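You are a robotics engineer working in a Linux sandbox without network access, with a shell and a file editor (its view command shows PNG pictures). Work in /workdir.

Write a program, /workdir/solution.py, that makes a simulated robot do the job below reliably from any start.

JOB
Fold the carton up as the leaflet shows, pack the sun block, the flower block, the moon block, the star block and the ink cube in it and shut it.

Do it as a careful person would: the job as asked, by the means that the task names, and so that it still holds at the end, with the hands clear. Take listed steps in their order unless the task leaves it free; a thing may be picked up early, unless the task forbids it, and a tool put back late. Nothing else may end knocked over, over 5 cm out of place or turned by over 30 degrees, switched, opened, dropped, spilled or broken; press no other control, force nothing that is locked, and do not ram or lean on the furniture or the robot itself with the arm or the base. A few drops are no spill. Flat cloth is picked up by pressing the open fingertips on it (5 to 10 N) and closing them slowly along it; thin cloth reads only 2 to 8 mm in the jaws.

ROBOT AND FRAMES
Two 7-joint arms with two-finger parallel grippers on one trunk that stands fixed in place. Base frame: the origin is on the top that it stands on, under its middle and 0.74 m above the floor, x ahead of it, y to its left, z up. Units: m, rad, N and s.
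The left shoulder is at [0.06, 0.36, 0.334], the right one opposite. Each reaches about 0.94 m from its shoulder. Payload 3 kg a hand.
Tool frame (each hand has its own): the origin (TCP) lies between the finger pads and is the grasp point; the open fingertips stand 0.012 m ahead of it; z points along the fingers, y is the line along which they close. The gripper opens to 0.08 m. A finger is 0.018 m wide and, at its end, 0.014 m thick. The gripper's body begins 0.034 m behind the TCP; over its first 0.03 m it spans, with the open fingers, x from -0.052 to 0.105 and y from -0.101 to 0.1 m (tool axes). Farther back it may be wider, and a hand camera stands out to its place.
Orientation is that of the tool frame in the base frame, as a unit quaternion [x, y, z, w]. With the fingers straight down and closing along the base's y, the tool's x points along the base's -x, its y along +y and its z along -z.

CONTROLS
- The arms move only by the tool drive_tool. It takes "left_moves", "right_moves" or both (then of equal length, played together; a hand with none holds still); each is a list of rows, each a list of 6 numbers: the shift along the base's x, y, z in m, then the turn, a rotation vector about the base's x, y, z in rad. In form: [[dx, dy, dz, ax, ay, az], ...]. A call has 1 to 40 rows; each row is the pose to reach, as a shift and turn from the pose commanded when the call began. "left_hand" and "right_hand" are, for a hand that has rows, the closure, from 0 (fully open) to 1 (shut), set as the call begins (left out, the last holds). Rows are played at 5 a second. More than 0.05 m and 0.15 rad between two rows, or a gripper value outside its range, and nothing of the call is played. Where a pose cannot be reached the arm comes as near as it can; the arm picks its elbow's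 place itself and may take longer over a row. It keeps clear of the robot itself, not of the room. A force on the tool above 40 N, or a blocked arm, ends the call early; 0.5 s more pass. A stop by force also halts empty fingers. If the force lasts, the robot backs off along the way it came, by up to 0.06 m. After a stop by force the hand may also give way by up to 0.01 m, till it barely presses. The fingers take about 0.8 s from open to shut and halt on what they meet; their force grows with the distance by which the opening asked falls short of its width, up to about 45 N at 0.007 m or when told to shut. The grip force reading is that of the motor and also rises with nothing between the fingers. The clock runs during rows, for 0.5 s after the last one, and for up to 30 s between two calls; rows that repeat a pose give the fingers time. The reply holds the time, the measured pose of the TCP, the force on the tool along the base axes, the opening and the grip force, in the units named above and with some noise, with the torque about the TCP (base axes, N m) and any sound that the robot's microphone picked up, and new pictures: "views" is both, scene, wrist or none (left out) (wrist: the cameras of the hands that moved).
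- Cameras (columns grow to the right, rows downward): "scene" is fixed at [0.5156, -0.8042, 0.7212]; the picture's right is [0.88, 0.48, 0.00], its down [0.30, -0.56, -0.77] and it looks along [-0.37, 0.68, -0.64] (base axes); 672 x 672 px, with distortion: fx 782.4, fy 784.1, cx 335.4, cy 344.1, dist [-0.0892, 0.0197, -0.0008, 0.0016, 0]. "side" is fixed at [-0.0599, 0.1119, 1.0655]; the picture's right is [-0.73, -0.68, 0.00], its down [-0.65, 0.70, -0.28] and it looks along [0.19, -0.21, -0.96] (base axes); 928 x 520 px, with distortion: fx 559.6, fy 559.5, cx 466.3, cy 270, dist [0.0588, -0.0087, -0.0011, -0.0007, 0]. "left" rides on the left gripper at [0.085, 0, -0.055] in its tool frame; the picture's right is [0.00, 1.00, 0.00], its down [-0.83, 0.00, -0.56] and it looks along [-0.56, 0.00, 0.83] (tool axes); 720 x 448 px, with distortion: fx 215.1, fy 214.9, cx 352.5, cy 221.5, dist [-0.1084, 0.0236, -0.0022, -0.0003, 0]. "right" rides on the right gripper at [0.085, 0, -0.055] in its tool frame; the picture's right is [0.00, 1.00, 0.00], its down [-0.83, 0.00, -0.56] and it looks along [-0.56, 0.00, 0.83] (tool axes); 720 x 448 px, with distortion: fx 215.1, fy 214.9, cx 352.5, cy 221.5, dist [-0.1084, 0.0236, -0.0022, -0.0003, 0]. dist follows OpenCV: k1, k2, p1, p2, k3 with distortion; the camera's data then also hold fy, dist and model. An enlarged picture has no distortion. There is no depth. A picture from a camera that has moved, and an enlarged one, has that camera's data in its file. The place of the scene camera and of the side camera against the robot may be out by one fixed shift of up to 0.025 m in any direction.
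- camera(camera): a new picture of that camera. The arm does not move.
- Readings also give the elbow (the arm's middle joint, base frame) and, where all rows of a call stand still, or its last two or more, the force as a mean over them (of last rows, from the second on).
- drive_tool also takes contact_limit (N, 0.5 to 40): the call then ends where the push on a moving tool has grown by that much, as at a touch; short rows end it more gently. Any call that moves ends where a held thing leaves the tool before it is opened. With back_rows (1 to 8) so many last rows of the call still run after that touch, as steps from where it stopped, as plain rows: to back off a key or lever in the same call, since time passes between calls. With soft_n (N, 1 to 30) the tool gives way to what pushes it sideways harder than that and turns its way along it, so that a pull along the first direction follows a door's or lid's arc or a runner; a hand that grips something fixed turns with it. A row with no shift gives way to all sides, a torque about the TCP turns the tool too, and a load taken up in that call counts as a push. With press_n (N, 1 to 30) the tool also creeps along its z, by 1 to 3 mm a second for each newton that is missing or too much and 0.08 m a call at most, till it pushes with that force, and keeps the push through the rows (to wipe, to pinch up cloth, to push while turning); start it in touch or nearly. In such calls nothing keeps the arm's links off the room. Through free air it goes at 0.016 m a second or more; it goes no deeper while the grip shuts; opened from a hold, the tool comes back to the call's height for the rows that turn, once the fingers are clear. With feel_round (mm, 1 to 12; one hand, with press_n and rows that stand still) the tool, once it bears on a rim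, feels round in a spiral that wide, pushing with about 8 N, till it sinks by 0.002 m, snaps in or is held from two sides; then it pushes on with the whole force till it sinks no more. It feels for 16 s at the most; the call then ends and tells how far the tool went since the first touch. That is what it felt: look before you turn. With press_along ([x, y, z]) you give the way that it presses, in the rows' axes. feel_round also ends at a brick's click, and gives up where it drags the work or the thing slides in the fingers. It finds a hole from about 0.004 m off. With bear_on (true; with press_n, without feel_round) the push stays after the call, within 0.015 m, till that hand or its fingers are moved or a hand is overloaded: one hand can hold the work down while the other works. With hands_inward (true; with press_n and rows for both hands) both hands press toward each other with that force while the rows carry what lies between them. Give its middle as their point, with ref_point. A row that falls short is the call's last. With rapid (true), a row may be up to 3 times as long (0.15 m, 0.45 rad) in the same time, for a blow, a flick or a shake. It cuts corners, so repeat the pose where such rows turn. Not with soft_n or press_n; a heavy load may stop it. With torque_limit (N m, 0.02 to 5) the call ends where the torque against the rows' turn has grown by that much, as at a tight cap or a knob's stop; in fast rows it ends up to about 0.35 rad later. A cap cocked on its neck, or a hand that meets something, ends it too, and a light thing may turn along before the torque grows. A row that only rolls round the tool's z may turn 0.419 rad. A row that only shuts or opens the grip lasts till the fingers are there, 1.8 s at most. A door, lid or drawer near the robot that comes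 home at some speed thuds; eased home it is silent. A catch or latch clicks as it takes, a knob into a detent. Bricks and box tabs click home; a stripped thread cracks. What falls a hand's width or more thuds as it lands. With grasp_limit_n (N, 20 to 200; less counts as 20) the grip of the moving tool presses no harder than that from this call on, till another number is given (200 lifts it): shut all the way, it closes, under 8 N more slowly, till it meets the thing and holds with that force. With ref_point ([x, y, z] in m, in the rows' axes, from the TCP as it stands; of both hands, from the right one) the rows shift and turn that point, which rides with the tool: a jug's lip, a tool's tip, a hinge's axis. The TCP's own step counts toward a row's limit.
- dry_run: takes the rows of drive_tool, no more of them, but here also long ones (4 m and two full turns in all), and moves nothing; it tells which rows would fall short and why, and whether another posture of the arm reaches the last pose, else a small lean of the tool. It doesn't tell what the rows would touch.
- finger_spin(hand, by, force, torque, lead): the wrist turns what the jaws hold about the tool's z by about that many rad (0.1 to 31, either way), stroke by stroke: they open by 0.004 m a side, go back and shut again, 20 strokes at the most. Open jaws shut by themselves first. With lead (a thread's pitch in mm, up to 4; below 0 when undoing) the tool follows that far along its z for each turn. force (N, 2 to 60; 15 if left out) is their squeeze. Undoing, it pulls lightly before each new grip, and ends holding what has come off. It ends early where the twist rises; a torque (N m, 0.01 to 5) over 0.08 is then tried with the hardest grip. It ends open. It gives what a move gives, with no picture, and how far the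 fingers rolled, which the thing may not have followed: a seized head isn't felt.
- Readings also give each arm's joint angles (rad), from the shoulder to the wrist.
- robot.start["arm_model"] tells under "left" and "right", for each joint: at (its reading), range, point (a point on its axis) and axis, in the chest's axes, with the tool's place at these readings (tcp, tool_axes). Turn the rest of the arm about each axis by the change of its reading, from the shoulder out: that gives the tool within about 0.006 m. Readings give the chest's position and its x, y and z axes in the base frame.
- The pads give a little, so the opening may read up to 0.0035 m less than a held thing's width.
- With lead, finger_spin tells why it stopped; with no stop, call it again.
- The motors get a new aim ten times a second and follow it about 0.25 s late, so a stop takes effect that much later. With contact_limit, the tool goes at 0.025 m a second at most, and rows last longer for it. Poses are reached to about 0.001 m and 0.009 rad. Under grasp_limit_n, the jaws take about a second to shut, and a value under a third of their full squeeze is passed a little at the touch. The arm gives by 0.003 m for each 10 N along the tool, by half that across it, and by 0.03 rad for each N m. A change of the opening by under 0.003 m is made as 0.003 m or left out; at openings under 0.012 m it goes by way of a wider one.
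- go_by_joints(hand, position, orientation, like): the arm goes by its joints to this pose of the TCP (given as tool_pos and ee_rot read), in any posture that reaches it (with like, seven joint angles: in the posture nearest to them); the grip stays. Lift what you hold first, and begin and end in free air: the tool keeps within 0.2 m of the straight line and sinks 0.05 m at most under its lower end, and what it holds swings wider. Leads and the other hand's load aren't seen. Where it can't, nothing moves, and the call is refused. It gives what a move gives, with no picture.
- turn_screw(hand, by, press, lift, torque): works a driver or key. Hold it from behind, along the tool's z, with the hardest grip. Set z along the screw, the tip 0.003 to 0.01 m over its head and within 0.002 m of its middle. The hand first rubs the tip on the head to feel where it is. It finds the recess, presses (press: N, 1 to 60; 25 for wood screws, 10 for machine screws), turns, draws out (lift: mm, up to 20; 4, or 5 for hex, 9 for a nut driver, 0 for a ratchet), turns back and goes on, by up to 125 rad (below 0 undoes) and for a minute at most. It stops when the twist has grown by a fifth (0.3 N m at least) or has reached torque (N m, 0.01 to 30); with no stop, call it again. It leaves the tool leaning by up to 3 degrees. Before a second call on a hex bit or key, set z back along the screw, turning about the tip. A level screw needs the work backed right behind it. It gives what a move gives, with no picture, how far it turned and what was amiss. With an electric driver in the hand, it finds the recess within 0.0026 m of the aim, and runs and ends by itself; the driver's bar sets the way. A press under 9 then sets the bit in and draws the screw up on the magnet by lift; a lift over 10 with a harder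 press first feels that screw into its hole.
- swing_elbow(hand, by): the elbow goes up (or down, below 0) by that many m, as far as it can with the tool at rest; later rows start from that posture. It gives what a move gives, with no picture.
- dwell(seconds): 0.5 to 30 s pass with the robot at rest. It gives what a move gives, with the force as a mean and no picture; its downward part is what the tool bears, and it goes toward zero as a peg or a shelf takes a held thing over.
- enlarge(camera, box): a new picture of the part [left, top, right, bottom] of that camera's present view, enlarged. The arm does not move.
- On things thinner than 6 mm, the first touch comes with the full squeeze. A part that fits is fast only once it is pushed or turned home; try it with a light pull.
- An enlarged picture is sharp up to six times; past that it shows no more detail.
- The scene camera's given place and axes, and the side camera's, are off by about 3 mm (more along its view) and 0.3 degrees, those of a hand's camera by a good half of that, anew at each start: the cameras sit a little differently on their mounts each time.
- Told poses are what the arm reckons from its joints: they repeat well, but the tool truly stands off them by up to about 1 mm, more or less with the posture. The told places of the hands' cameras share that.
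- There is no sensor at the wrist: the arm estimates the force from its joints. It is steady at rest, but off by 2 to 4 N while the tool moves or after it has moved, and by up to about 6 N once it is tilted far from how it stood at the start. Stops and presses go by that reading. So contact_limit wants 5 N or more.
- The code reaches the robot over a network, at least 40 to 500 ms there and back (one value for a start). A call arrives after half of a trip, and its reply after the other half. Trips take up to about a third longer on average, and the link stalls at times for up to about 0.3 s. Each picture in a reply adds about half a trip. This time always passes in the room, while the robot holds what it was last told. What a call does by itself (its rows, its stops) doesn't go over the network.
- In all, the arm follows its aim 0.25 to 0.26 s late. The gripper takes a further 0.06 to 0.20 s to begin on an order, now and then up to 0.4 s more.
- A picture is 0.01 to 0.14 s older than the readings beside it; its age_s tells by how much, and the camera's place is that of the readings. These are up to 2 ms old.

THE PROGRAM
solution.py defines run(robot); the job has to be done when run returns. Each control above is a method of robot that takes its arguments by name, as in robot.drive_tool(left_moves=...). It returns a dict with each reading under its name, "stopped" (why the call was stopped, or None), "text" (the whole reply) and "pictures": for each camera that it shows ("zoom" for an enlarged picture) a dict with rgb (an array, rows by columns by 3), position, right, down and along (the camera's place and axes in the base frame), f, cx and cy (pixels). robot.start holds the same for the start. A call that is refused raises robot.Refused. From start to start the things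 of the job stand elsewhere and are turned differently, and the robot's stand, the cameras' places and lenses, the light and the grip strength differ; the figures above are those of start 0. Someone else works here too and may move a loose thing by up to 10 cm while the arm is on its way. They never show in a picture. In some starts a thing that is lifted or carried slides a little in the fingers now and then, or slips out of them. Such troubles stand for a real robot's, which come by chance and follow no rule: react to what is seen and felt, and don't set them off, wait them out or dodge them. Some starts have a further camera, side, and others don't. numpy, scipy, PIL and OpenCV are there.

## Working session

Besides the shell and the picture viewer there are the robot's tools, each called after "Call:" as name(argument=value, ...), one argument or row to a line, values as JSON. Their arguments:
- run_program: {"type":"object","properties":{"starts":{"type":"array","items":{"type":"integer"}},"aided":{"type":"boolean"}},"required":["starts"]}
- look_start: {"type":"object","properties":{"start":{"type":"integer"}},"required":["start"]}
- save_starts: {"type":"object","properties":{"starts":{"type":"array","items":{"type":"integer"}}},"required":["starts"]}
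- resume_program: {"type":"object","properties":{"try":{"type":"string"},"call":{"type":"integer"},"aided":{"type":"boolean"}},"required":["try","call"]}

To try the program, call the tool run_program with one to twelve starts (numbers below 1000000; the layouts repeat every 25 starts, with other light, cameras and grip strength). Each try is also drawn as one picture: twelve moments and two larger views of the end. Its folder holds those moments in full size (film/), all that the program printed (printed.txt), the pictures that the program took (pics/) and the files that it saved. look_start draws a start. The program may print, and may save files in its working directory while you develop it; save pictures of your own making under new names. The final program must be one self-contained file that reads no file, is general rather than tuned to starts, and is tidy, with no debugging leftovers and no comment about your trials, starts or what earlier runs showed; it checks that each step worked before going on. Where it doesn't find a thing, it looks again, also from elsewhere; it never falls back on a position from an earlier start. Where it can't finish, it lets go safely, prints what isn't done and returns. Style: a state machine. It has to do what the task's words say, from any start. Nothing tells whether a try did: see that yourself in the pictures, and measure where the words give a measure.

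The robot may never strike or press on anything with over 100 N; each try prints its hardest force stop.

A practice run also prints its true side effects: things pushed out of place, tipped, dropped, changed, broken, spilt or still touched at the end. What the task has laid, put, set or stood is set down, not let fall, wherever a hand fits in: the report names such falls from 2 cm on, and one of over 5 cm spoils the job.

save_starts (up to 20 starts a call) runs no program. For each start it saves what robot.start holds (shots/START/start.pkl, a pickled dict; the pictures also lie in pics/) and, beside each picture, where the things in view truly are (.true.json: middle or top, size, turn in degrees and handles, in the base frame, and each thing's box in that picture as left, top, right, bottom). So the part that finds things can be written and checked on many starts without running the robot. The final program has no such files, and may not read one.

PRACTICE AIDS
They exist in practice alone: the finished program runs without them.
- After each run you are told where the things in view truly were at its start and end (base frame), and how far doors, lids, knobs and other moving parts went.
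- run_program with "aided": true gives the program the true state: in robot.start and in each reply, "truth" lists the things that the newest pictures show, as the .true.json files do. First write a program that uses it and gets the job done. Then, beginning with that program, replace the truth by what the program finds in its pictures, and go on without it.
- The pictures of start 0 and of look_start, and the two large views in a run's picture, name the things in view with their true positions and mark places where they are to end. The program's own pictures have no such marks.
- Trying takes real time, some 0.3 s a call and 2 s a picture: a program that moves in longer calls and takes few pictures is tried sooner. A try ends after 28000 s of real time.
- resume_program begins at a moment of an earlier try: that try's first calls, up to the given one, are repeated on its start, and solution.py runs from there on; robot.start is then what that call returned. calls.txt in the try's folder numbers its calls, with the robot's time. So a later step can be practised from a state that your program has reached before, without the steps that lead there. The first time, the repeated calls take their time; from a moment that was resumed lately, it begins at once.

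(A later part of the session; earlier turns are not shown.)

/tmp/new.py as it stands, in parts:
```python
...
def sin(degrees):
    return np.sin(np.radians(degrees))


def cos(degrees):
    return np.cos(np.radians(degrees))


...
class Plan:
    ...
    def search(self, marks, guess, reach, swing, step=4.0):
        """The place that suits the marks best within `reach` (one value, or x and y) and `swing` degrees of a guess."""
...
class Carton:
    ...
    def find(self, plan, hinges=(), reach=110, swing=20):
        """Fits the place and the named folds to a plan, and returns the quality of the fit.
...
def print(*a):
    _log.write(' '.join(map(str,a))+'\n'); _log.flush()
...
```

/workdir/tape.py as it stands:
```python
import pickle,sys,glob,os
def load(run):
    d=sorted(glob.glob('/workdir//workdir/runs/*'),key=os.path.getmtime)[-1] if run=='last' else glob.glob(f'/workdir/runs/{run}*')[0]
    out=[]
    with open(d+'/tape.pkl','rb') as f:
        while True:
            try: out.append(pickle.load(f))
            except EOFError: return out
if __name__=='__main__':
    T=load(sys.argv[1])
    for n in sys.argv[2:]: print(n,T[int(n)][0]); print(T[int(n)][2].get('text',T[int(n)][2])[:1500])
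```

```bash
cd /workdir; cat src/e_job.py; cat src/a_base.py
```

```text
State = namedtuple("State", "task visits")
STATES = {
    "survey": State("find the carton", 3),
    "clear_leaflet": State("slide the leaflet aside", 5),
    "clear_tray": State("slide the tray aside", 5),
    "place_blank": State("drag the blank between the arms", 16),
    "fold_sides": State("fold up the side walls", 6),
    "fold_ears": State("fold in the ears", 14),
    "fold_front": State("roll the front wall over and latch it", 6),
    "fold_wings": State("fold up the lid's wings", 8),
    "fold_back": State("fold up the back wall", 8),
    "fold_flap": State("fold the lid's flap", 6),
    "pack": State("pack the blocks", 20),
    "shut": State("shut the lid", 6),
    "move_box": State("push the box back", 5),
    "return_tray": State("put the tray back", 5),
    "return_leaflet": State("put the leaflet back", 5),
}
MOST_TROUBLES = 12


class Job:
    """The state machine. A state looks first, and then either hands on to the next state or acts and is entered again."""

    def __init__(self, robot):
        self.arms = Arms(robot)
        self.carton = Carton()
        self.eyes = Eyes(self.arms, self.carton)
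        self.hands = Hands(self.arms, self.carton)
        self.leaflet_home = self.tray_home = None
        self.lifted = []

    def standing(self, names, least, most=180):
        return all(least < self.carton.angle[name] < most for name in names)

    def brought_to(self, place, distance=8, angle=3):
        """Tells whether the carton is at a work place, and carries it there if not."""
        if self.carton.place.near(place, distance, angle):
            return True
        self.arms.rest("left")
        self.hands.carry(place)
        return False

    def survey(self):
        self.hands.table_end = self.eyes.survey()
        return "clear_leaflet" if self.hands.table_end > LEAFLET_ASIDE_X else "clear_tray"

    def clear_leaflet(self):
        now = self.eyes.leaflet()
        self.leaflet_home = self.leaflet_home or now
        if now is None or now.x - LEAFLET_WIDTH / 2 * abs(sin(now.yaw)) > LEAFLET_ASIDE_X - 12:
            return "clear_tray"
        self.hands.slide_leaflet(now, Place(LEAFLET_ASIDE_X, now.y, 0))
        return "clear_leaflet"

    def clear_tray(self):
        now, blocks = self.eyes.tray()
        self.tray_home = self.tray_home or now
        if now.near(TRAY_ASIDE, 10, 4):
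            return "place_blank"
        self.hands.slide_tray(now, TRAY_ASIDE, blocks.values())
        return "clear_tray"

    def place_blank(self):
        self.eyes.look()
        if self.carton.place.near(SIDES_PLACE, 10, 4):
            return "fold_sides"
        self.hands.drag_blank(SIDES_PLACE)
        return "place_blank"

    def fold_sides(self):
        self.eyes.look(SIDES)
        if self.standing(SIDES, 65):
            return "fold_ears"
        if not self.carton.place.near(SIDES_PLACE, 14, 5):
            return "place_blank"
        self.hands.fold_pair(SIDE_PAIR, SIDES_PLACE)
        return "fold_sides"

    def fold_ears(self):
        self.eyes.look([*SIDES, *EARS[FRONT].values(), *EARS[BACK].values()])
        for end, ears in EARS.items():
            flat = [side for side, name in ears.items() if not self.standing([name], 70)]
            if flat:
                if self.brought_to(EARS_PLACE[end]):
                    self.hands.fold_ears(end, flat)
                return "fold_ears"
        return "fold_front"

    def fold_front(self):
        if self.arms.clicks >= 2:
            self.carton.latch()
            return "fold_wings"
        self.eyes.look(SIDES)
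        self.arms.rest("left")
        if self.standing(["inner wall"], 60):
            self.hands.hold_for_front(31.5)
        else:
            self.hands.raise_front()
        self.hands.roll_front()
        self.hands.latch_front()
        return "fold_front"

    def fold_wings(self):
        self.eyes.look(WINGS)
        if self.standing(WINGS, 75):
            return "fold_back"
        if self.brought_to(WINGS_PLACE):
            self.hands.fold_pair(WING_PAIR)
        return "fold_wings"

    def fold_back(self):
        self.eyes.look(["back wall"], "right" if self.standing(["back wall"], 18) else "left")
        if self.standing(["back wall"], 18):
            return "fold_flap"
        if self.brought_to(ROCK_PLACE):
            self.arms.park_left()
            self.hands.fold_back()
        return "fold_back"

    def fold_flap(self):
        self.arms.park_left()
        self.eyes.look(["back wall", "flap"] if self.standing(["flap"], 45) else ["back wall"], "right")
        if self.standing(["flap"], 55):
            return "pack"
        if self.brought_to(self.hands.pack_place, 20, 6):
            self.hands.fold_flap()
        return "fold_flap"

    def pack(self):
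        self.arms.park_left()
        packed = self.eyes.packed(self.lifted)
        if not self.brought_to(self.hands.pack_place, 20, 6):
            return "pack"
        missing = [name for name in BLOCKS if name not in packed]
        if not missing:
            return "shut"
        name, spot = missing[0], free_spot(packed.values())
        block = self.eyes.block(name, self.lifted)
        self.lifted.append(name)
        self.hands.fetch(block, spot)
        if not self.eyes.box_stayed():
            raise Trouble("the box has moved")
        self.hands.set_down(spot)
        return "pack"

    def shut(self):
        if self.hands.lid_creased:
            self.eyes.look(["back wall", "lid"])
        else:
            self.eyes.look(["back wall"], "right")
        if self.standing(["back wall", "lid"], 80):
            return "move_box"
        self.hands.shut()
        return "shut"

    def move_box(self):
        self.eyes.look()
        if self.carton.place.x < BOX_END_X + 25:
            return "return_tray"
        self.arms.rest("left")
        self.hands.push_box(self.carton.place.x - BOX_END_X)
        return "move_box"

    def return_tray(self):
        now, blocks = self.eyes.tray()
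        if now.near(self.tray_home, 15, 6):
            return "return_leaflet"
        self.hands.slide_tray(now, self.tray_home, blocks.values())
        return "return_tray"

    def return_leaflet(self):
        home = self.leaflet_home
        now = home and self.eyes.leaflet()
        if now is None:
            return None
        overlap = home.local(block_of(self.carton.place, (-85, 85), (-76, 76), (0,)))[:, 0].max() + 10
        goal = Place(*home.point((max(0, overlap), 0, 0))[:2], home.yaw)
        if now.near(goal, 15, 6):
            return None
        self.hands.slide_leaflet(now, goal)
        return "return_leaflet"


def run(robot):
    job, visits = Job(robot), Counter()
    state = "survey"
    while state and visits[state] < STATES[state].visits and visits[Trouble] < MOST_TROUBLES:
        visits[state] += 1
        try:
            state = getattr(job, state)()
        except Trouble as trouble:
            print(f"Trouble while trying to {STATES[state].task}: {trouble}")
            visits[Trouble] += 1
            job.arms.back_off()
    job.arms.back_off()
    if state:
        print("Not done:", "; ".join(step.task for step in list(STATES.values())[list(STATES).index(state):]))
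"""Folds a mailer carton, packs five blocks in it and shuts it.

Lengths are in mm and angles in degrees. All work is planned with the lid lying
toward the right arm; where it lies the other way, the whole scene is mirrored.

Carton axes: the origin is the middle of the base, v runs toward the lid and u
along the hinges of the front and the back. "Near" is the side wall at +u, which
faces the robot, and "far" is the one at -u.
"""
import re
from collections import Counter, namedtuple
from contextlib import suppress

import cv2
import numpy as np
from scipy.spatial.transform import Rotation

UP = np.array([0.0, 0.0, 1.0])
HANDS = ("left", "right")
ARM_BASE = {"left": np.array([60.0, 360.0]), "right": np.array([60.0, -360.0])}
TIP = 13.1          # the fingertips stand this far ahead of the TCP
FINGER = 9.5        # half the width of a finger
FINGER_END = 14.0   # thickness of a finger at its end
FULLY_OPEN = 80.0

# Joint angles from which a move keeps clear of the other arm, the mast and the joints' limits.
POSTURES = {
    "squeeze near": [1.0, 0.2, 0.4, 2.4, -0.15, 0.6, 1.55],
    "squeeze far": [0.0, -0.1, 0.6, 2.7, 0.1, 0.5, 0.5],
    "hold lid": [0.2, -0.35, 0.6, 3.0, 0.45, 0.5, -1.2],
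    "hold front": [0.3, -0.3, 0.6, 3.0, 0.4, 0.5, -1.35],
    "near front ear": [1.8, -0.25, -0.5, 2.9, -0.35, 0.7, 1.35],
    "near back ear": [0.55, -0.4, 0.8, 2.9, 0.1, 0.9, 1.2],
    "near wall": [0.5, -0.2, 0.8, 2.8, 0.1, 0.7, -1.8],
    "hold wall": [0.8, 0.0, 0.0, 2.7, 1.1, 0.4, -2.0],
    "raise front": [1.2, -0.1, -0.4, 2.9, 0.6, 0.2, -1.3],
    "roll front": [1.5, 0.0, -0.4, 2.9, 0.2, 0.2, 0.9],
    "rock": [0.2, 0.5, 0.9, 2.2, -0.7, 1.3, -0.2],
    "flap": [1.0, -0.6, -0.7, 2.9, -0.6, 0.8, 0.5],
    "pick": [0.3, 0.35, 1.1, 2.2, -0.45, 0.85, 0.05],
    "lid": [-0.3, -0.5, 1.0, 2.8, 0.6, 0.7, -1.6],
    "stop": [0.3, -0.1, 0.5, 2.7, 0.4, 0.4, -0.9],
    "tuck": [0.6, 0.1, 0.4, 2.9, 0.3, 0.0, -0.6],
}

Pose = namedtuple("Pose", "position axes")
Grip = namedtuple("Grip", "width taken_at")


class Trouble(Exception):
    """A step cannot go on as planned."""


# ---------------------------------------------------------------- geometry

def sin(degrees):
    return np.sin(np.radians(degrees))


def cos(degrees):
    return np.cos(np.radians(degrees))


def bearing(vector):
    return np.degrees(np.arctan2(vector[1], vector[0]))


def wrapped(degrees, period=360):
    return (degrees + period / 2) % period - period / 2


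def turn(axis, degrees):
    axis = np.asarray(axis, float)
    return cv2.Rodrigues(axis / np.linalg.norm(axis) * np.radians(degrees))[0]


def down(azimuth, lean=0.0, toward=None):
    """Tool axes with the fingers down and the camera toward an azimuth; the wrist may lean toward another."""
    toward = azimuth if toward is None else toward
    upright = turn(UP, azimuth) @ np.diag([1.0, -1.0, -1.0])
    return turn([-sin(toward), cos(toward), 0], lean) @ upright


def upright(x, y, z, azimuth):
    return Pose(np.array([x, y, z], float), down(azimuth))


def raised(pose, by):
    return Pose(pose.position + by * UP, pose.axes)


class Place(namedtuple("Place", "x y yaw")):
    """Where a thing lies on the table, and with that its own axes u, v, z."""

    @property
    def axes(self):
        return turn(UP, self.yaw)

    def point(self, local):
        return np.asarray(local, float) @ self.axes.T + [self.x, self.y, 0.0]

    def local(self, point):
        return (np.asarray(point, float) - [self.x, self.y, 0.0]) @ self.axes

    def tool(self, local, azimuth, lean=0.0, toward=None, touch=(0.0, 0.0)):
        """The pose that brings the point `touch` (tool x, y) of the fingertips to a point of the thing."""
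        axes = down(self.yaw + azimuth, lean, None if toward is None else self.yaw + toward)
        return Pose(self.point(local) - axes @ [*touch, TIP], axes)

    def near(self, other, distance, angle):
        return np.hypot(self.x - other.x, self.y - other.y) < distance and abs(wrapped(self.yaw - other.yaw)) < angle


# ---------------------------------------------------------------- the robot

class Arms:
    """The robot in mm and degrees, seen in a mirror if `mirrored` is set."""

    REST = {"left": upright(380, 300, 330, 170), "right": upright(350, -480, 330, 170)}
    PARK = upright(330, 660, 360, 228)
    CLEAR = 140.0       # above this height a hand may swing by its joints
    OVER_LID = 260.0    # the same, where it may have to pass a raised lid

    def __init__(self, robot):
        self.robot = robot
        self.reply = robot.start
        self.mirrored = False
        self.clicks = 0
        self.held = {}      # for each hand that holds something, its Grip
        self.aim = {hand: self.pose(hand) for hand in HANDS}
        self.cameras = {}

    def calibrate(self):
        """Finds how each hand's camera sits on its mount; the fingertips have to be in plain view."""
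        for hand in HANDS:
            view, pose = View(self.robot.camera(camera=hand)["pictures"][hand]), self.pose(hand)
            self.cameras[hand] = view, pose, mount_error(view, pose, self.opening(hand))

    def mirror(self):
        self.mirrored = not self.mirrored
        self.aim = {hand: self.pose(hand) for hand in HANDS}

    def _real(self, hand):
        return HANDS[1 - HANDS.index(hand)] if self.mirrored else hand

    @property
    def _flip(self):
        return np.diag([1.0, -1.0 if self.mirrored else 1.0, 1.0])

    def _call(self, control, **arguments):
        try:
            self.reply = control(**arguments)
        except self.robot.Refused as refusal:
            raise Trouble(str(refusal)) from refusal
        self.clicks += self.reply.get("heard", "").count("click")

    def pose(self, hand):
        name, flip = self._real(hand), self._flip
        axes = Rotation.from_quat(self.reply[name + "_ee_rot"]).as_matrix()
        return Pose(flip @ self.reply[name + "_tool_pos"] * 1000, flip @ axes @ flip)

    def opening(self, hand):
        return self.reply[self._real(hand) + "_opening"] * 1000

    def force(self, hand):
        return self._flip @ self.reply[self._real(hand) + "_wrist_force"]

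    def go(self, left=None, right=None, step=30.0, hold=0, opening=None, swivel=7.5, **options):
        """Moves one hand or both in straight lines through a pose or a list of poses.

        A row is `step` long and turns by `swivel` at the most, and `hold` rows stand still at the end.
        Returns False if a contact_limit ended the move.
        """
        ways = {hand: way if isinstance(way, list) else [way]
                for hand, way in zip(HANDS, (left, right)) if way is not None}
        rows = self._rows(ways, step, swivel)
        rows += rows[-1:] * hold
        setbacks = 0
        while rows:
            self._play(rows[:40], opening or {}, options)
            stopped, short = self.reply["stopped"], re.search(r"out of reach.*?row (\d+)", self.reply["text"])
            self.aim.update({hand: self.pose(hand) for hand in ways} if stopped or short else rows[:40][-1])
            if any(self.opening(hand) < grip.width / 2 for hand, grip in self.held.items()):
                raise Trouble("what was held slipped from the fingers")
            if stopped and "left the tool" not in stopped:
                if "contact_limit" in options:
                    return False
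                raise Trouble(stopped)
            if not (stopped or short):
                rows = rows[40:]
                continue
            setbacks += 1
            if setbacks > 2:
                raise Trouble(stopped or "a pose was out of reach")
            if short:
                self.lift_elbows(*ways)
            done = max(0, int((short or re.search(r"row (\d+)", stopped + " row 1"))[1]) - 1)
            rows = self._rows({hand: [row[hand] for row in rows[done:]] for hand in ways}, step, swivel)
        return True

    def _play(self, rows, opening, options):
        flip, call = self._flip, dict(options)
        for hand in rows[0]:
            start = self.aim[hand]
            call[self._real(hand) + "_moves"] = [
                [*(flip @ (row[hand].position - start.position) / 1000).tolist(),
                 *Rotation.from_matrix(flip @ row[hand].axes @ start.axes.T @ flip).as_rotvec().tolist()]
                for row in rows]
            if hand in opening:
                call[self._real(hand) + "_hand"] = 1 - float(opening[hand]) / FULLY_OPEN
                self.held.pop(hand, None)
        self._call(self.robot.drive_tool, **call)

    def _rows(self, ways, step, swivel):
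        rows, last = [], {hand: self.aim[hand] for hand in ways}
        for index in range(max(map(len, ways.values()))):
            goal = {hand: way[min(index, len(way) - 1)] for hand, way in ways.items()}
            shift = {hand: goal[hand].position - last[hand].position for hand in ways}
            twist = {hand: Rotation.from_matrix(goal[hand].axes @ last[hand].axes.T).as_rotvec() for hand in ways}
            count = max(1, *(np.linalg.norm(shift[hand]) / step for hand in ways),
                        *(np.degrees(np.linalg.norm(twist[hand])) / swivel for hand in ways))
            for share in np.linspace(0, 1, int(np.ceil(count - 1e-6)) + 1)[1:]:
                rows.append({hand: Pose(last[hand].position + share * shift[hand],
                                        Rotation.from_rotvec(share * twist[hand]).as_matrix() @ last[hand].axes)
                             for hand in ways})
            last = goal
        return rows

    def move(self, hand, way, opening=None, **options):
        return self.go(**{hand: way}, opening=None if opening is None else {hand: opening}, **options)

    def jaws(self, hand, opening):
        """Sets the fingers, waits for them and returns the opening that they reached."""
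        self.move(hand, self.aim[hand], opening, hold=4)
        return self.opening(hand)

    def grasp(self, hand, least, most, pose=None):
        """Shuts the fingers, on the way to a pose if one is given, on something of a width between two limits."""
        self.move(hand, pose or self.aim[hand], 0, hold=5)
        if not least < self.opening(hand) < most:
            raise Trouble("the fingers missed what they were to hold")
        self.held[hand] = Grip(self.opening(hand), self.aim[hand])

    def swing(self, hand, pose, posture=None):
        """Goes to a pose in free air by the joints, with the elbow straight up unless a posture is named."""
        side = 1 if hand == "right" else -1
        heading = bearing(pose.position[:2] - ARM_BASE[hand])
        roll = wrapped(side * (heading - bearing(pose.axes[:, 0]) + 180) + 45) - 45
        like = POSTURES[posture] if posture else np.radians([side * heading, 0, 0, 145, 0, 40, roll]).tolist()
        flip = self._flip
        self._call(self.robot.go_by_joints, hand=self._real(hand), position=(flip @ pose.position / 1000).tolist(),
                   orientation=Rotation.from_matrix(flip @ pose.axes @ flip).as_quat().tolist(), like=like)
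        if self.reply["stopped"]:
            self.aim[hand] = self.pose(hand)
            raise Trouble(self.reply["stopped"])
        self.aim[hand] = pose

    def rise(self, hand, height=CLEAR):
        lack = height - self.aim[hand].position[2]
        if lack > 5:
            self.move(hand, raised(self.aim[hand], lack), step=40)

    def arrive(self, hand, pose, opening=None, posture=None):
        """Comes down to a pose from above."""
        self.rise(hand)
        self.swing(hand, raised(pose, max(0.0, self.CLEAR - pose.position[2])), posture)
        self.move(hand, pose, opening, hold=2)

    def rest(self, *hands):
        for hand in hands:
            if np.linalg.norm(self.aim[hand].position - self.REST[hand].position) > 5:
                self.rise(hand)
                self.swing(hand, self.REST[hand])

    def park_left(self):
        """Swings the left arm far aside, which leaves the whole table to the right one."""
        if self.aim["left"] is not self.PARK:
            self.rest("left")
            self.swing("left", self.PARK)

    def lift_elbows(self, *hands):
        for hand in hands:
            self._call(self.robot.swing_elbow, hand=self._real(hand), by=0.15)

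    def wait(self, seconds):
        self._call(self.robot.dwell, seconds=seconds)

    def back_off(self):
        """Returns a block that is still held to where it was taken, lets go of everything and takes the hands away."""
        blocks = {hand: grip.taken_at for hand, grip in self.held.items() if self.opening(hand) > 15}
        self.held.clear()
        for hand, home in blocks.items():
            with suppress(Trouble):
                self.rise(hand, home.position[2] + 70)
                self.move(hand, raised(home, 70))
            with suppress(Trouble):
                self.move(hand, raised(self.aim[hand], home.position[2] - self.aim[hand].position[2]), step=5, contact_limit=8)
        busy = [hand for hand in HANDS if self.aim[hand].position[2] < 300]
        for hand in busy:
            with suppress(Trouble):
                self.jaws(hand, min(FULLY_OPEN, self.opening(hand) + 20))
                pose = self.aim[hand]
                self.move(hand, Pose(pose.position - 45 * pose.axes[:, 2], pose.axes), step=12)
        for hand in 2 * busy[::-1]:
            with suppress(Trouble):
                self.rise(hand, self.OVER_LID)
            with suppress(Trouble):
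                self.rest(hand)

    def picture(self, hand, points=None):
        """A picture of a hand's camera, enlarged on some points if they are given."""
        name, now = self._real(hand), self.pose(hand)
        first, then, shift = self.cameras[name]
        if points is None:
            return View(self.robot.camera(camera=name)["pictures"][name], self._flip, shift)
        height, width = first.rgb.shape[:2]
        pixels = first.project((points - now.position) @ now.axes @ self._flip @ then.axes.T + then.position)
        low, high = np.clip([pixels.min(0), pixels.max(0)], 0, [width, height])
        half = np.array([width, height]) / 2 * max(0.2, *((high - low) / [width, height]))
        middle = np.clip((low + high) / 2, half, [width, height] - half)
        box = np.r_[middle - half, middle + half].round().astype(int).tolist()
        return View(self.robot.enlarge(camera=name, box=box)["pictures"]["zoom"], self._flip, shift)
```

```bash
cd /workdir; for s in 514 515 ; do echo == $s; sed -n '/STATE shut/,/STATE move_box/p' runs/118_start$s/log.txt | cut -c1-210 | head -60; done
```

```text
== 514
STATE shut
#353 go_by r=309,-95,272 F=-0,-0,-1 op=38
#354 enlar
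  see [280.8 -51.5 194.8] q=0.60 fw=89 wt=86 iw=94 bw=32 f=67 ns=89 nfe=90 nbe=91 nw=91 fs=89 ffe=90 fbe=83 fw=96
#355 go_by r=350,-137,228 F=-0,-1,0 op=38
#356 drive r=350,-137,228 F=0,-1,0 op=44
#357 drive r=384,-285,92 F=-0,0,-0 op=44
#358 go_by l=380,300,330 F=1,2,-0 op=16
#359 go_by l=363,44,171 F=3,2,1 op=16
#360 drive l=358,66,73 F=0,0,0 op=80
#361 drive l=360,59,33 F=0,2,0 op=80
#362 drive r=316,-105,95 F=0,-2,4 op=44
#363 drive r=313,-94,83 F=-0,-2,2 op=44
#364 drive l=351,92,77 F=-0,-0,-1 op=80
#365 drive r=312,-91,77 F=-1,0,2 op=44
#366 go_by l=270,69,82 F=2,2,0 op=80
#367 drive l=239,48,79 F=1,1,0 op=64
#368 drive l=249,12,78 F=-1,4,-3 op=64
#369 drive l=248,13,69 F=0,2,-1 op=64 r=313,-89,74 F=-0,-2,8 op=44
#370 drive l=258,73,91 F=-1,0,-0 op=64
#371 drive r=313,-88,72 F=-6,-10,33 op=44
#372 dwell
#373 drive r=328,-133,133 F=-1,-1,-0 op=44
STATE shut
#374 drive r=328,-132,140 F=1,-1,-1 op=44
#375 go_by r=350,-480,330 F=-0,-0,-0 op=44
#376 drive l=257,73,140 F=1,1,-1 op=64
#377 go_by l=306,-52,260 F=-1,2,0 op=64
#378 enlar
  see [270.  -37.5 195.3] q=0.58 fw=89 wt=86 iw=94 bw=61 l=28 f=88 ns=89 nfe=90 nbe=91 nw=91 fs=89 ffe=90 fbe=83 fw=96
#379 go_by l=380,300,330 F=0,-0,-1 op=64
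#380 go_by l=330,660,360 F=0,-0,0 op=64
#381 go_by r=340,-122,228 F=-0,-2,-0 op=44
#382 drive r=340,-122,228 F=-0,-2,-0 op=44
#383 drive r=340,-218,93 F=0,-2,0 op=44
#384 go_by l=380,300,330 F=0,1,0 op=64
#385 go_by l=352,60,171 F=1,3,1 op=64
#386 drive l=347,81,73 F=-0,1,1 op=80
#387 drive l=349,73,34 F=0,2,0 op=80
#388 drive r=305,-91,94 F=-1,-2,-0 op=44
#389 drive r=303,-80,83 F=0,-1,2 op=44
#390 drive l=339,106,78 F=0,-1,-1 op=80
#391 drive r=302,-76,77 F=0,-1,2 op=44
#392 go_by l=257,83,82 F=2,1,-0 op=80
#393 drive l=228,61,79 F=0,1,0 op=64
#394 drive l=237,26,79 F=-1,4,1 op=64
#395 drive l=237,26,70 F=0,1,1 op=64 r=302,-75,72 F=-1,-1,4 op=44
#396 drive l=246,87,92 F=-0,-0,-2 op=64
#397 drive r=301,-73,65 F=-2,-1,6 op=44
#398 dwell
#399 drive r=318,-118,133 F=-0,0,-0 op=44
STATE shut
#400 drive r=318,-118,140 F=0,-1,-1 op=44
#401 go_by r=350,-481,330 F=-0,-0,-1 op=44
#402 drive l=246,87,139 F=-0,0,-2 op=64
#403 go_by l=295,-37,260 F=-2,0,-2 op=64
#404 enlar
  see [271.  -40.2 195.1] q=0.65 fw=89 wt=86 iw=94 bw=90 l=94 f=88 ns=89 nfe=90 nbe=91 nw=91 fs=89 ffe=90 fbe=83 fw=96
STATE move_box
== 515
STATE shut
#374 go_by r=309,-102,273 F=1,0,-2 op=38
#375 enlar
  see [279.8 -54.  195.5] q=0.63 fw=89 wt=86 iw=94 bw=30 f=67 ns=89 nfe=90 nbe=90 nw=92 fs=89 ffe=90 fbe=85 fw=96
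#376 go_by r=350,-139,228 F=0,1,-1 op=38
#377 drive r=350,-139,228 F=0,1,-1 op=44
#378 drive r=386,-288,89 F=0,0,-2 op=44
#379 go_by l=380,300,330 F=-2,0,-0 op=16
#380 go_by l=362,44,170 F=-1,0,0 op=16
#381 drive l=356,65,73 F=-1,-0,-0 op=80
#382 drive l=358,58,33 F=-1,0,-0 op=80
#383 drive r=316,-108,95 F=2,-2,3 op=44
#384 drive r=315,-108,95 F=2,-2,3 op=44
#385 drive r=312,-96,84 F=2,-0,2 op=44
#386 drive l=349,90,78 F=-2,1,-1 op=80
#387 drive r=311,-93,78 F=1,1,2 op=44
#388 go_by l=268,67,82 F=-0,0,0 op=80
#389 drive l=237,44,79 F=-1,1,-0 op=64
#390 drive l=246,9,78 F=-1,2,-2 op=64
#391 drive l=246,10,69 F=-2,2,-1 op=64 r=312,-91,74 F=1,-2,8 op=44
#392 drive l=255,70,91 F=-1,0,-1 op=64
#393 drive r=313,-90,73 F=-5,-7,33 op=44
#394 dwell
#395 drive r=328,-134,133 F=1,-1,-0 op=44
STATE shut
#396 drive r=328,-134,140 F=1,-0,-0 op=44
#397 go_by r=350,-480,329 F=1,0,-0 op=44
#398 drive l=255,70,140 F=-0,1,-0 op=64
#399 go_by l=304,-54,260 F=-2,-1,-2 op=64
#400 enlar
  see [270.  -38.8 195.8] q=0.57 fw=89 wt=86 iw=94 bw=61 l=28 f=88 ns=89 nfe=90 nbe=90 nw=92 fs=89 ffe=90 fbe=85 fw=96
#401 go_by l=380,300,330 F=-1,2,-1 op=64
#402 go_by l=330,661,360 F=-1,0,-1 op=64
#403 go_by r=340,-122,228 F=0,0,-1 op=44
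#404 drive r=340,-123,228 F=0,1,-1 op=44
#405 drive r=341,-219,93 F=1,0,-1 op=44
#406 go_by l=380,300,330 F=-0,1,0 op=64
#407 go_by l=351,59,170 F=0,1,0 op=64
#408 drive l=346,80,73 F=-2,0,2 op=80
#409 drive l=348,74,33 F=-1,-0,-0 op=80
#410 drive r=305,-92,95 F=1,1,0 op=44
#411 drive r=303,-80,84 F=-1,1,1 op=44
#412 drive l=338,106,78 F=-2,0,2 op=80
#413 drive r=302,-77,77 F=1,1,1 op=44
#414 go_by l=257,81,82 F=-1,-0,0 op=80
#415 drive l=227,60,78 F=-1,1,0 op=64
#416 drive l=236,24,78 F=-1,2,-0 op=64
#417 drive l=236,25,70 F=-2,2,0 op=64 r=302,-76,72 F=1,-2,1 op=44
#418 drive l=245,86,92 F=-1,-1,0 op=64
#419 drive r=301,-74,65 F=0,1,6 op=44
#420 dwell
#421 drive r=318,-119,133 F=1,-1,-2 op=44
STATE shut
#422 drive r=318,-118,140 F=0,0,-1 op=44
#423 go_by r=350,-480,330 F=0,0,0 op=44
#424 drive l=244,86,140 F=-1,-1,-1 op=64
#425 go_by l=295,-38,260 F=-2,1,-1 op=64
#426 enlar
  see [270.  -38.8 196.1] q=0.70 fw=89 wt=86 iw=94 bw=90 l=96 f=88 ns=89 nfe=90 nbe=90 nw=92 fs=89 ffe=90 fbe=85 fw=96
STATE move_box
```

```bash
cd /workdir; cat > dev/m4.py <<'EOF'
import sys,re,glob,numpy as np
for run in sys.argv[1:]:
  for d in sorted(glob.glob(f'runs/{run}_start*')):
    try: t=open(d+'/log.txt').read()
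    except: continue
    i=t.find('STATE shut')
    if i<0: continue
    j=t.find('STATE move_box')
    seg=t[i:j]
    sees=re.findall(r'see \[\s*([-\d.]+)\s+([-\d.]+)\s+([-\d.]+)\s*\] q=([\d.]+)(.*)',seg)
    p=np.array([[float(x) for x in s[:3]] for s in sees])
    yaw=np.radians(p[0,2]); 
    dd=p[1,:2]-p[0,:2]
    u=dd@[np.cos(yaw),np.sin(yaw)]; v=dd@[-np.sin(yaw),np.cos(yaw)]
    lines=seg.split('\n')
    k=[n for n,l in enumerate(lines) if 'dwell' in l][0]
    both=[l for l in lines[:k] if ' l=' in l and ' r=' in l][-1]
    f=re.search(r' f=(\d+)',sees[0][4])[1]; bw=re.search(r'bw=(\d+)',sees[0][4])[1]; nw=re.search(r'nw=(\d+)',sees[0][4])[1]; fw=re.findall(r'fw=(\d+)',sees[0][4])[-1]
    print(d[5:],len(sees)-1,p[0],'du %.1f dv %.1f dyaw %.1f'%(u,v,p[1,2]-p[0,2]),'bw',bw,'f',f,'nw',nw,'fw',fw,'|',both.split(' r=')[1][:24],'|',lines[k-1].split(' r=')[1][:26])
EOF
python3 dev/m4.py 104 106 107 108 118
```

```text
104_start241 1 [279.5 -50.  196.1] du 5.9 dv -3.6 dyaw -2.0 bw 26 f 66 nw 91 fw 96 | 312,-87,74 F=1,-2,6 op=4 | 312,-86,65 F=-1,-1,5 op=45
104_start254 1 [279.  -49.2 195. ] du 7.9 dv -2.3 dyaw -1.4 bw 30 f 67 nw 92 fw 95 | 311,-86,73 F=-2,-2,7 op= | 310,-85,66 F=-1,-0,5 op=44
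104_start303 1 [281.8 -49.5 194.5] du 4.8 dv -3.8 dyaw -1.1 bw 31 f 69 nw 90 fw 95 | 313,-87,73 F=-2,-0,7 op= | 313,-86,65 F=-1,1,6 op=44
104_start305 1 [279.8 -48.5 195.5] du 6.6 dv -0.8 dyaw -1.5 bw 28 f 67 nw 92 fw 96 | 313,-85,74 F=0,-2,8 op=4 | 312,-84,65 F=1,-0,8 op=44
104_start306 1 [279.5 -50.2 195.6] du 10.4 dv -4.7 dyaw -1.2 bw 32 f 64 nw 92 fw 95 | 312,-87,73 F=1,-0,9 op=4 | 311,-86,66 F=3,-0,7 op=44
104_start308 1 [277.2 -49.8 196.2] du 9.8 dv -4.5 dyaw -1.9 bw 28 f 65 nw 92 fw 96 | 310,-86,73 F=2,-1,12 op= | 309,-85,65 F=2,0,8 op=44
104_start309 1 [282.2 -54.  195.4] du 5.8 dv -4.2 dyaw -1.1 bw 33 f 67 nw 92 fw 95 | 315,-91,73 F=-1,-2,9 op= | 314,-90,66 F=0,2,7 op=44
104_start310 1 [280.8 -50.  194.7] du 6.1 dv -2.8 dyaw -1.9 bw 29 f 68 nw 92 fw 96 | 312,-88,74 F=2,-1,10 op= | 312,-87,66 F=1,-1,8 op=44Traceback (most recent call last):
  File "/workdir/dev/m4.py", line 19, in <module>
    print(d[5:],len(sees)-1,p[0],'du %.1f dv %.1f dyaw %.1f'%(u,v,p[1,2]-p[0,2]),'bw',bw,'f',f,'nw',nw,'fw',fw,'|',both.split(' r=')[1][:24],'|',lines[k-1].split(' r=')[1][:26])
                                                                                                                                                 ~~~~~~~~~~~~~~~~~~~~~~~^^^
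IndexError: list index out of range
```

```bash
cd /workdir; ls runs/118_start514 runs/118_start514/film; ls runs/118_start514/pics | tail -20; cat dev/x5.py; cat mx; cat tm.py
```

```text
runs/118_start514:
calls.txt
film
film.png
log.txt
pics
printed.txt
solution.py
tape.pkl

runs/118_start514/film:
00_0s.png
01_43s.png
02_82s.png
03_124s.png
04_189s.png
05_269s.png
06_382s.png
07_530s.png
08_723s.png
09_850s.png
10_998s.png
11_1156s.png
404_zoom.json
404_zoom.png
406_zoom.json
406_zoom.png
432_zoom.json
432_zoom.png
459_zoom.json
459_zoom.png
460_zoom.json
460_zoom.png
470_zoom.json
470_zoom.png
473_zoom.json
473_zoom.png
483_zoom.json
483_zoom.png
486_left.json
486_left.png
496_left.json
496_left.png
def pk(arms,t=''):
    for n in ('wall top','inner wall','front wall'):
        if 'carton '+n in _T: _T['carton '+n]['now']=np.nan
    for c in ('scene','left','right'):
        arms.robot.camera(camera=c); A=_truth_angles(arms.mirrored)
        if np.isfinite(A.get('wall top',np.nan)+A.get('inner wall',np.nan)+A.get('front wall',np.nan)): break
    print('  PK',t,*(f'{A.get(k,np.nan):.1f}' for k in ('front wall','wall top','inner wall','near side','far side','near front ear','far front ear')),'F',arms.force('left'),'op',round(arms.opening('left')),'z',round(arms.pose('left').position[2],1),arms.clicks, np.array(_truth_place(arms.mirrored)))
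def experiment(job):
    arms,self=job.arms,job.hands
    arms.held.clear()
    def fingers(gap, z, roll=0): return self.straddle(-74.4, z, -max(gap, 3 * CARD) / 2, -roll)
    arms.aim['left']=fingers(0,12)
    def press(gap, z, roll=0):
        arms.move("left", fingers(gap, 11), gap, hold=4); pk(arms,f'open {gap}')
        arms.go(left=fingers(gap, z, roll), step=1.2, hold=2, contact_limit=30); pk(arms,f'press {gap}')
        arms.wait(3)
        arms.go(left=fingers(gap, 11), step=3, hold=1)
    pk(arms,'start')
    for k in range(3):
        for gap in (13,7,13):
            if arms.clicks<2: press(gap,-2)
        press(22,-1,5)
        if arms.clicks>=2: break
        arms.move("left", fingers(28, 11), 28, step=5, hold=2)
        arms.move("left", fingers(0, 12), 0, hold=5); pk(arms,'squeeze')
    pk(arms,'up')
    press(22,-4,5); press(30,-2,10); press(13,-4,0)
    arms.move("left", self.straddle(-69, 14, 0), 50, hold=3)
    arms.go(left=self.straddle(-69, 80, 0)); pk(arms,'end')
    arms.go(left=self.at((10,-10,70),90,30,90)); arms.picture('left',block_of(self.carton.place,(-85,85),(-80,-60),(0,55)))
#!/bin/bash
# mx RUN CALL FILE : practice build that replays a tape and then runs experiment(job) of FILE
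cd /workdir; ./mk $1 $2 >/dev/null
cat $3 >> solution.py
cat >> solution.py <<'F'
class _Live(BaseException): pass
def _inner(robot):
    job=Job(robot); call=Arms._call
    def guard(self,control,**k):
        if robot._n>=len(robot._old)-1 and Arms._call is guard: Arms._call=call; raise _Live
        return call(self,control,**k)
    Arms._call=guard
    try:
        state='survey'
        while state:
            try: state=getattr(job,state)()
            except Trouble: job.arms.back_off()
    except _Live: experiment(job)
F
python3 -m py_compile solution.py && echo ok
"tm.py RUN COLS W call,call,... [camera]: montage of a tape's pictures -> v/m.png"
import sys,cv2,numpy as np
from tape import load
def montage(ims,cols,W,path='/workdir/v/m.png'):
    H=max(int(W*i.shape[0]/i.shape[1]) for _,i in ims); out=np.zeros((H*((len(ims)+cols-1)//cols),W*cols,3),'u1')
    for k,(t,im) in enumerate(ims):
        im=cv2.resize(im,(W,int(W*im.shape[0]/im.shape[1])),interpolation=cv2.INTER_AREA); cv2.putText(im,str(t),(4,16),0,0.5,(255,255,0),1)
        out[k//cols*H:k//cols*H+im.shape[0],k%cols*W:k%cols*W+W]=im
    cv2.imwrite(path,out[...,::-1])
if __name__=='__main__':
    T=load(sys.argv[1]); ims=[]
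    for n in sys.argv[4].split(','):
        P=T[int(n)][2]['pictures']; c=P[sys.argv[5]] if len(sys.argv)>5 else list(P.values())[0]; ims.append((n,cv2.imdecode(np.frombuffer(c['rgb'],'u1'),1))); print(n,ims[-1][1].shape,round(c['f']),end='; ')
    montage(ims,int(sys.argv[2]),int(sys.argv[3]))
```

```bash
cd /workdir; sed -i "s/    k=\[n for n,l in enumerate(lines) if 'dwell' in l\]\[0\]/    k=[n for n,l in enumerate(lines) if 'dwell' in l][0]\n    if ' r=' not in lines[k-1]: continue/" dev/m4.py; python3 dev/m4.py 106 107 108 118 | cut -c1-170; python3 tm.py 118_start514 3 600 354,378,404
```

```text
106_start312 1 [277.8 -47.  195.2] du 7.0 dv -4.0 dyaw -2.8 bw 24 f 68 nw 92 fw 96 | 310,-84,74 F=-0,-4,13 op | 309,-83,65 F=1,0,8 op=44
106_start315 2 [280.  -51.  194.9] du 7.6 dv -4.3 dyaw -2.0 bw 28 f 68 nw 92 fw 96 | 312,-88,73 F=-0,-4,11 op | 311,-87,69 F=0,-3,18 op=44
106_start316 1 [282.  -53.5 193.9] du 6.2 dv -3.9 dyaw -1.6 bw 23 f 68 nw 91 fw 96 | 313,-92,73 F=2,-4,10 op= | 312,-91,65 F=1,-1,9 op=44
106_start317 12 [279.  -50.2 194.7] du 7.3 dv -12.5 dyaw -0.1 bw 26 f 68 nw 92 fw 96 | 299,-78,71 F=1,-0,2 op=4 | 299,-77,63 F=1,1,3 op=44
107_start320 2 [281.5 -49.5 194.5] du 7.0 dv -7.7 dyaw 0.3 bw 32 f 67 nw 92 fw 95 | 313,-87,74 F=-1,-1,12 op | 313,-86,67 F=-1,1,13 op=44
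107_start321 1 [281.  -49.8 194.1] du 5.7 dv -1.8 dyaw -1.3 bw 30 f 71 nw 92 fw 96 | 312,-87,74 F=3,-4,10 op= | 311,-87,65 F=1,-2,8 op=44
107_start322 1 [281.5 -52.5 194.9] du 6.1 dv -3.2 dyaw -2.1 bw 28 f 70 nw 91 fw 94 | 313,-90,73 F=-1,-1,7 op= | 312,-89,65 F=1,-2,3 op=44
107_start325 2 [279.2 -49.2 195.2] du 6.6 dv -4.1 dyaw -1.6 bw 26 f 66 nw 92 fw 96 | 312,-87,73 F=2,-1,8 op=4 | 311,-85,68 F=-1,-1,13 op=4
107_start327 1 [277.  -54.5 196.1] du 4.8 dv -5.0 dyaw -1.3 bw 28 f 65 nw 91 fw 94 | 309,-91,73 F=-2,0,8 op=4 | 309,-90,65 F=-2,2,7 op=44
107_start332 1 [278.5 -49.5 195.3] du 3.7 dv -4.1 dyaw -1.4 bw 32 f 66 nw 91 fw 96 | 311,-87,73 F=3,-2,8 op=4 | 310,-86,65 F=3,0,7 op=44
108_start500 1 [277.2 -52.5 196.3] du 7.0 dv -4.5 dyaw -1.4 bw 28 f 66 nw 91 fw 96 | 310,-89,73 F=1,-3,9 op=4 | 309,-88,65 F=-0,0,6 op=44
108_start502 1 [281.  -51.2 195.3] du 7.2 dv -3.2 dyaw -1.9 bw 32 f 67 nw 91 fw 96 | 314,-89,74 F=0,-1,7 op=4 | 313,-88,65 F=0,2,6 op=44
108_start503 2 [283.  -47.2 194.8] du 8.3 dv -18.7 dyaw 0.9 bw 27 f 68 nw 91 fw 96 | 315,-84,74 F=-1,-2,8 op= | 315,-84,73 F=-7,-10,32 op=
108_start504 1 [281.2 -52.8 195.8] du 6.3 dv -4.2 dyaw -0.7 bw 30 f 66 nw 92 fw 96 | 313,-90,73 F=-0,-1,7 op= | 313,-89,65 F=-2,0,7 op=44
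108_start505 1 [279.  -52.8 196.2] du 7.9 dv -2.3 dyaw -1.4 bw 27 f 69 nw 91 fw 96 | 312,-89,73 F=-0,-2,8 op= | 311,-89,65 F=4,-1,6 op=44
108_start506 1 [279.5 -49.5 195.4] du 6.0 dv -4.8 dyaw -1.6 bw 29 f 67 nw 91 fw 96 | 312,-87,74 F=-2,-0,9 op= | 311,-86,65 F=1,0,6 op=44
108_start507 2 [282.8 -49.2 194.3] du 6.2 dv -13.2 dyaw 0.7 bw 30 f 68 nw 91 fw 96 | 314,-86,74 F=-1,-2,7 op= | 314,-86,72 F=-5,-10,32 op=
108_start508 1 [278.  -54.5 195.6] du 5.2 dv -3.8 dyaw -2.1 bw 28 f 67 nw 92 fw 95 | 310,-92,73 F=-1,-1,11 op | 310,-91,65 F=1,-0,8 op=44
108_start509 1 [278.8 -52.  196.4] du 6.5 dv -4.8 dyaw -1.9 bw 26 f 68 nw 91 fw 96 | 312,-88,73 F=0,-4,10 op= | 311,-87,65 F=2,-2,5 op=44
108_start510 1 [277.8 -50.2 196. ] du 5.2 dv -3.8 dyaw -1.3 bw 27 f 66 nw 92 fw 97 | 311,-87,73 F=1,-4,7 op=4 | 310,-86,66 F=2,-3,5 op=44
108_start511 1 [277.2 -51.  195.9] du 6.9 dv -5.1 dyaw -0.8 bw 30 f 66 nw 92 fw 96 | 310,-88,73 F=-3,-0,11 op | 309,-86,65 F=-1,1,11 op=44
118_start512 1 [280.  -53.8 195.6] du 5.8 dv -3.5 dyaw -1.5 bw 29 f 68 nw 91 fw 96 | 312,-91,73 F=0,0,8 op=44 | 312,-90,65 F=3,2,7 op=44
118_start513 1 [282.2 -51.5 195.8] du 6.0 dv -4.5 dyaw -1.2 bw 26 f 68 nw 89 fw 94 | 314,-88,73 F=4,-1,9 op=4 | 314,-88,65 F=2,-2,5 op=44
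118_start514 2 [280.8 -51.5 194.8] du 6.9 dv -16.3 dyaw 0.5 bw 32 f 67 nw 91 fw 96 | 313,-89,74 F=-0,-2,8 op= | 313,-88,72 F=-6,-10,33 op=
118_start515 2 [279.8 -54.  195.5] du 5.4 dv -17.3 dyaw 0.3 bw 30 f 67 nw 92 fw 96 | 312,-91,74 F=1,-2,8 op=4 | 313,-90,73 F=-5,-7,33 op=4
118_start516 2 [279.8 -51.5 195.3] du 4.0 dv -14.1 dyaw 0.2 bw 29 f 69 nw 92 fw 94 | 312,-89,74 F=1,0,9 op=44 | 312,-88,72 F=-6,-8,34 op=4
118_start517 1 [280.8 -50.5 194.9] du 6.8 dv -2.8 dyaw -1.8 bw 31 f 66 nw 89 fw 96 | 312,-88,73 F=1,-2,8 op=4 | 312,-87,65 F=2,0,6 op=44
118_start518 1 [279.2 -51.5 196. ] du 5.3 dv -4.1 dyaw -1.0 bw 28 f 68 nw 92 fw 96 | 312,-88,73 F=-3,-3,9 op= | 311,-88,65 F=-1,-1,8 op=45
118_start519 1 [279.8 -49.8 195.7] du 6.8 dv -3.8 dyaw -1.2 bw 29 f 66 nw 90 fw 96 | 312,-87,73 F=-0,-2,10 op | 311,-86,65 F=2,-0,8 op=44
118_start520 3 [280.  -52.2 195.5] du 4.7 dv -12.4 dyaw 0.1 bw 30 f 68 nw 92 fw 95 | 312,-89,74 F=-1,-1,9 op= | 312,-88,72 F=-6,-7,34 op=4
118_start521 1 [277.8 -51.  195.3] du 4.2 dv -4.8 dyaw -1.3 bw 30 f 68 nw 91 fw 96 | 310,-88,73 F=0,-2,14 op= | 309,-87,65 F=-1,-1,10 op=4
118_start523 2 [278.  -50.2 196.3] du 7.8 dv -12.4 dyaw 0.2 bw 25 f 65 nw 92 fw 95 | 311,-86,74 F=-0,-4,10 op | 311,-86,73 F=-8,-9,34 op=4
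354 (450, 720, 3) 336; 378 (450, 720, 3) 347; 404 (450, 720, 3) 346; 
```

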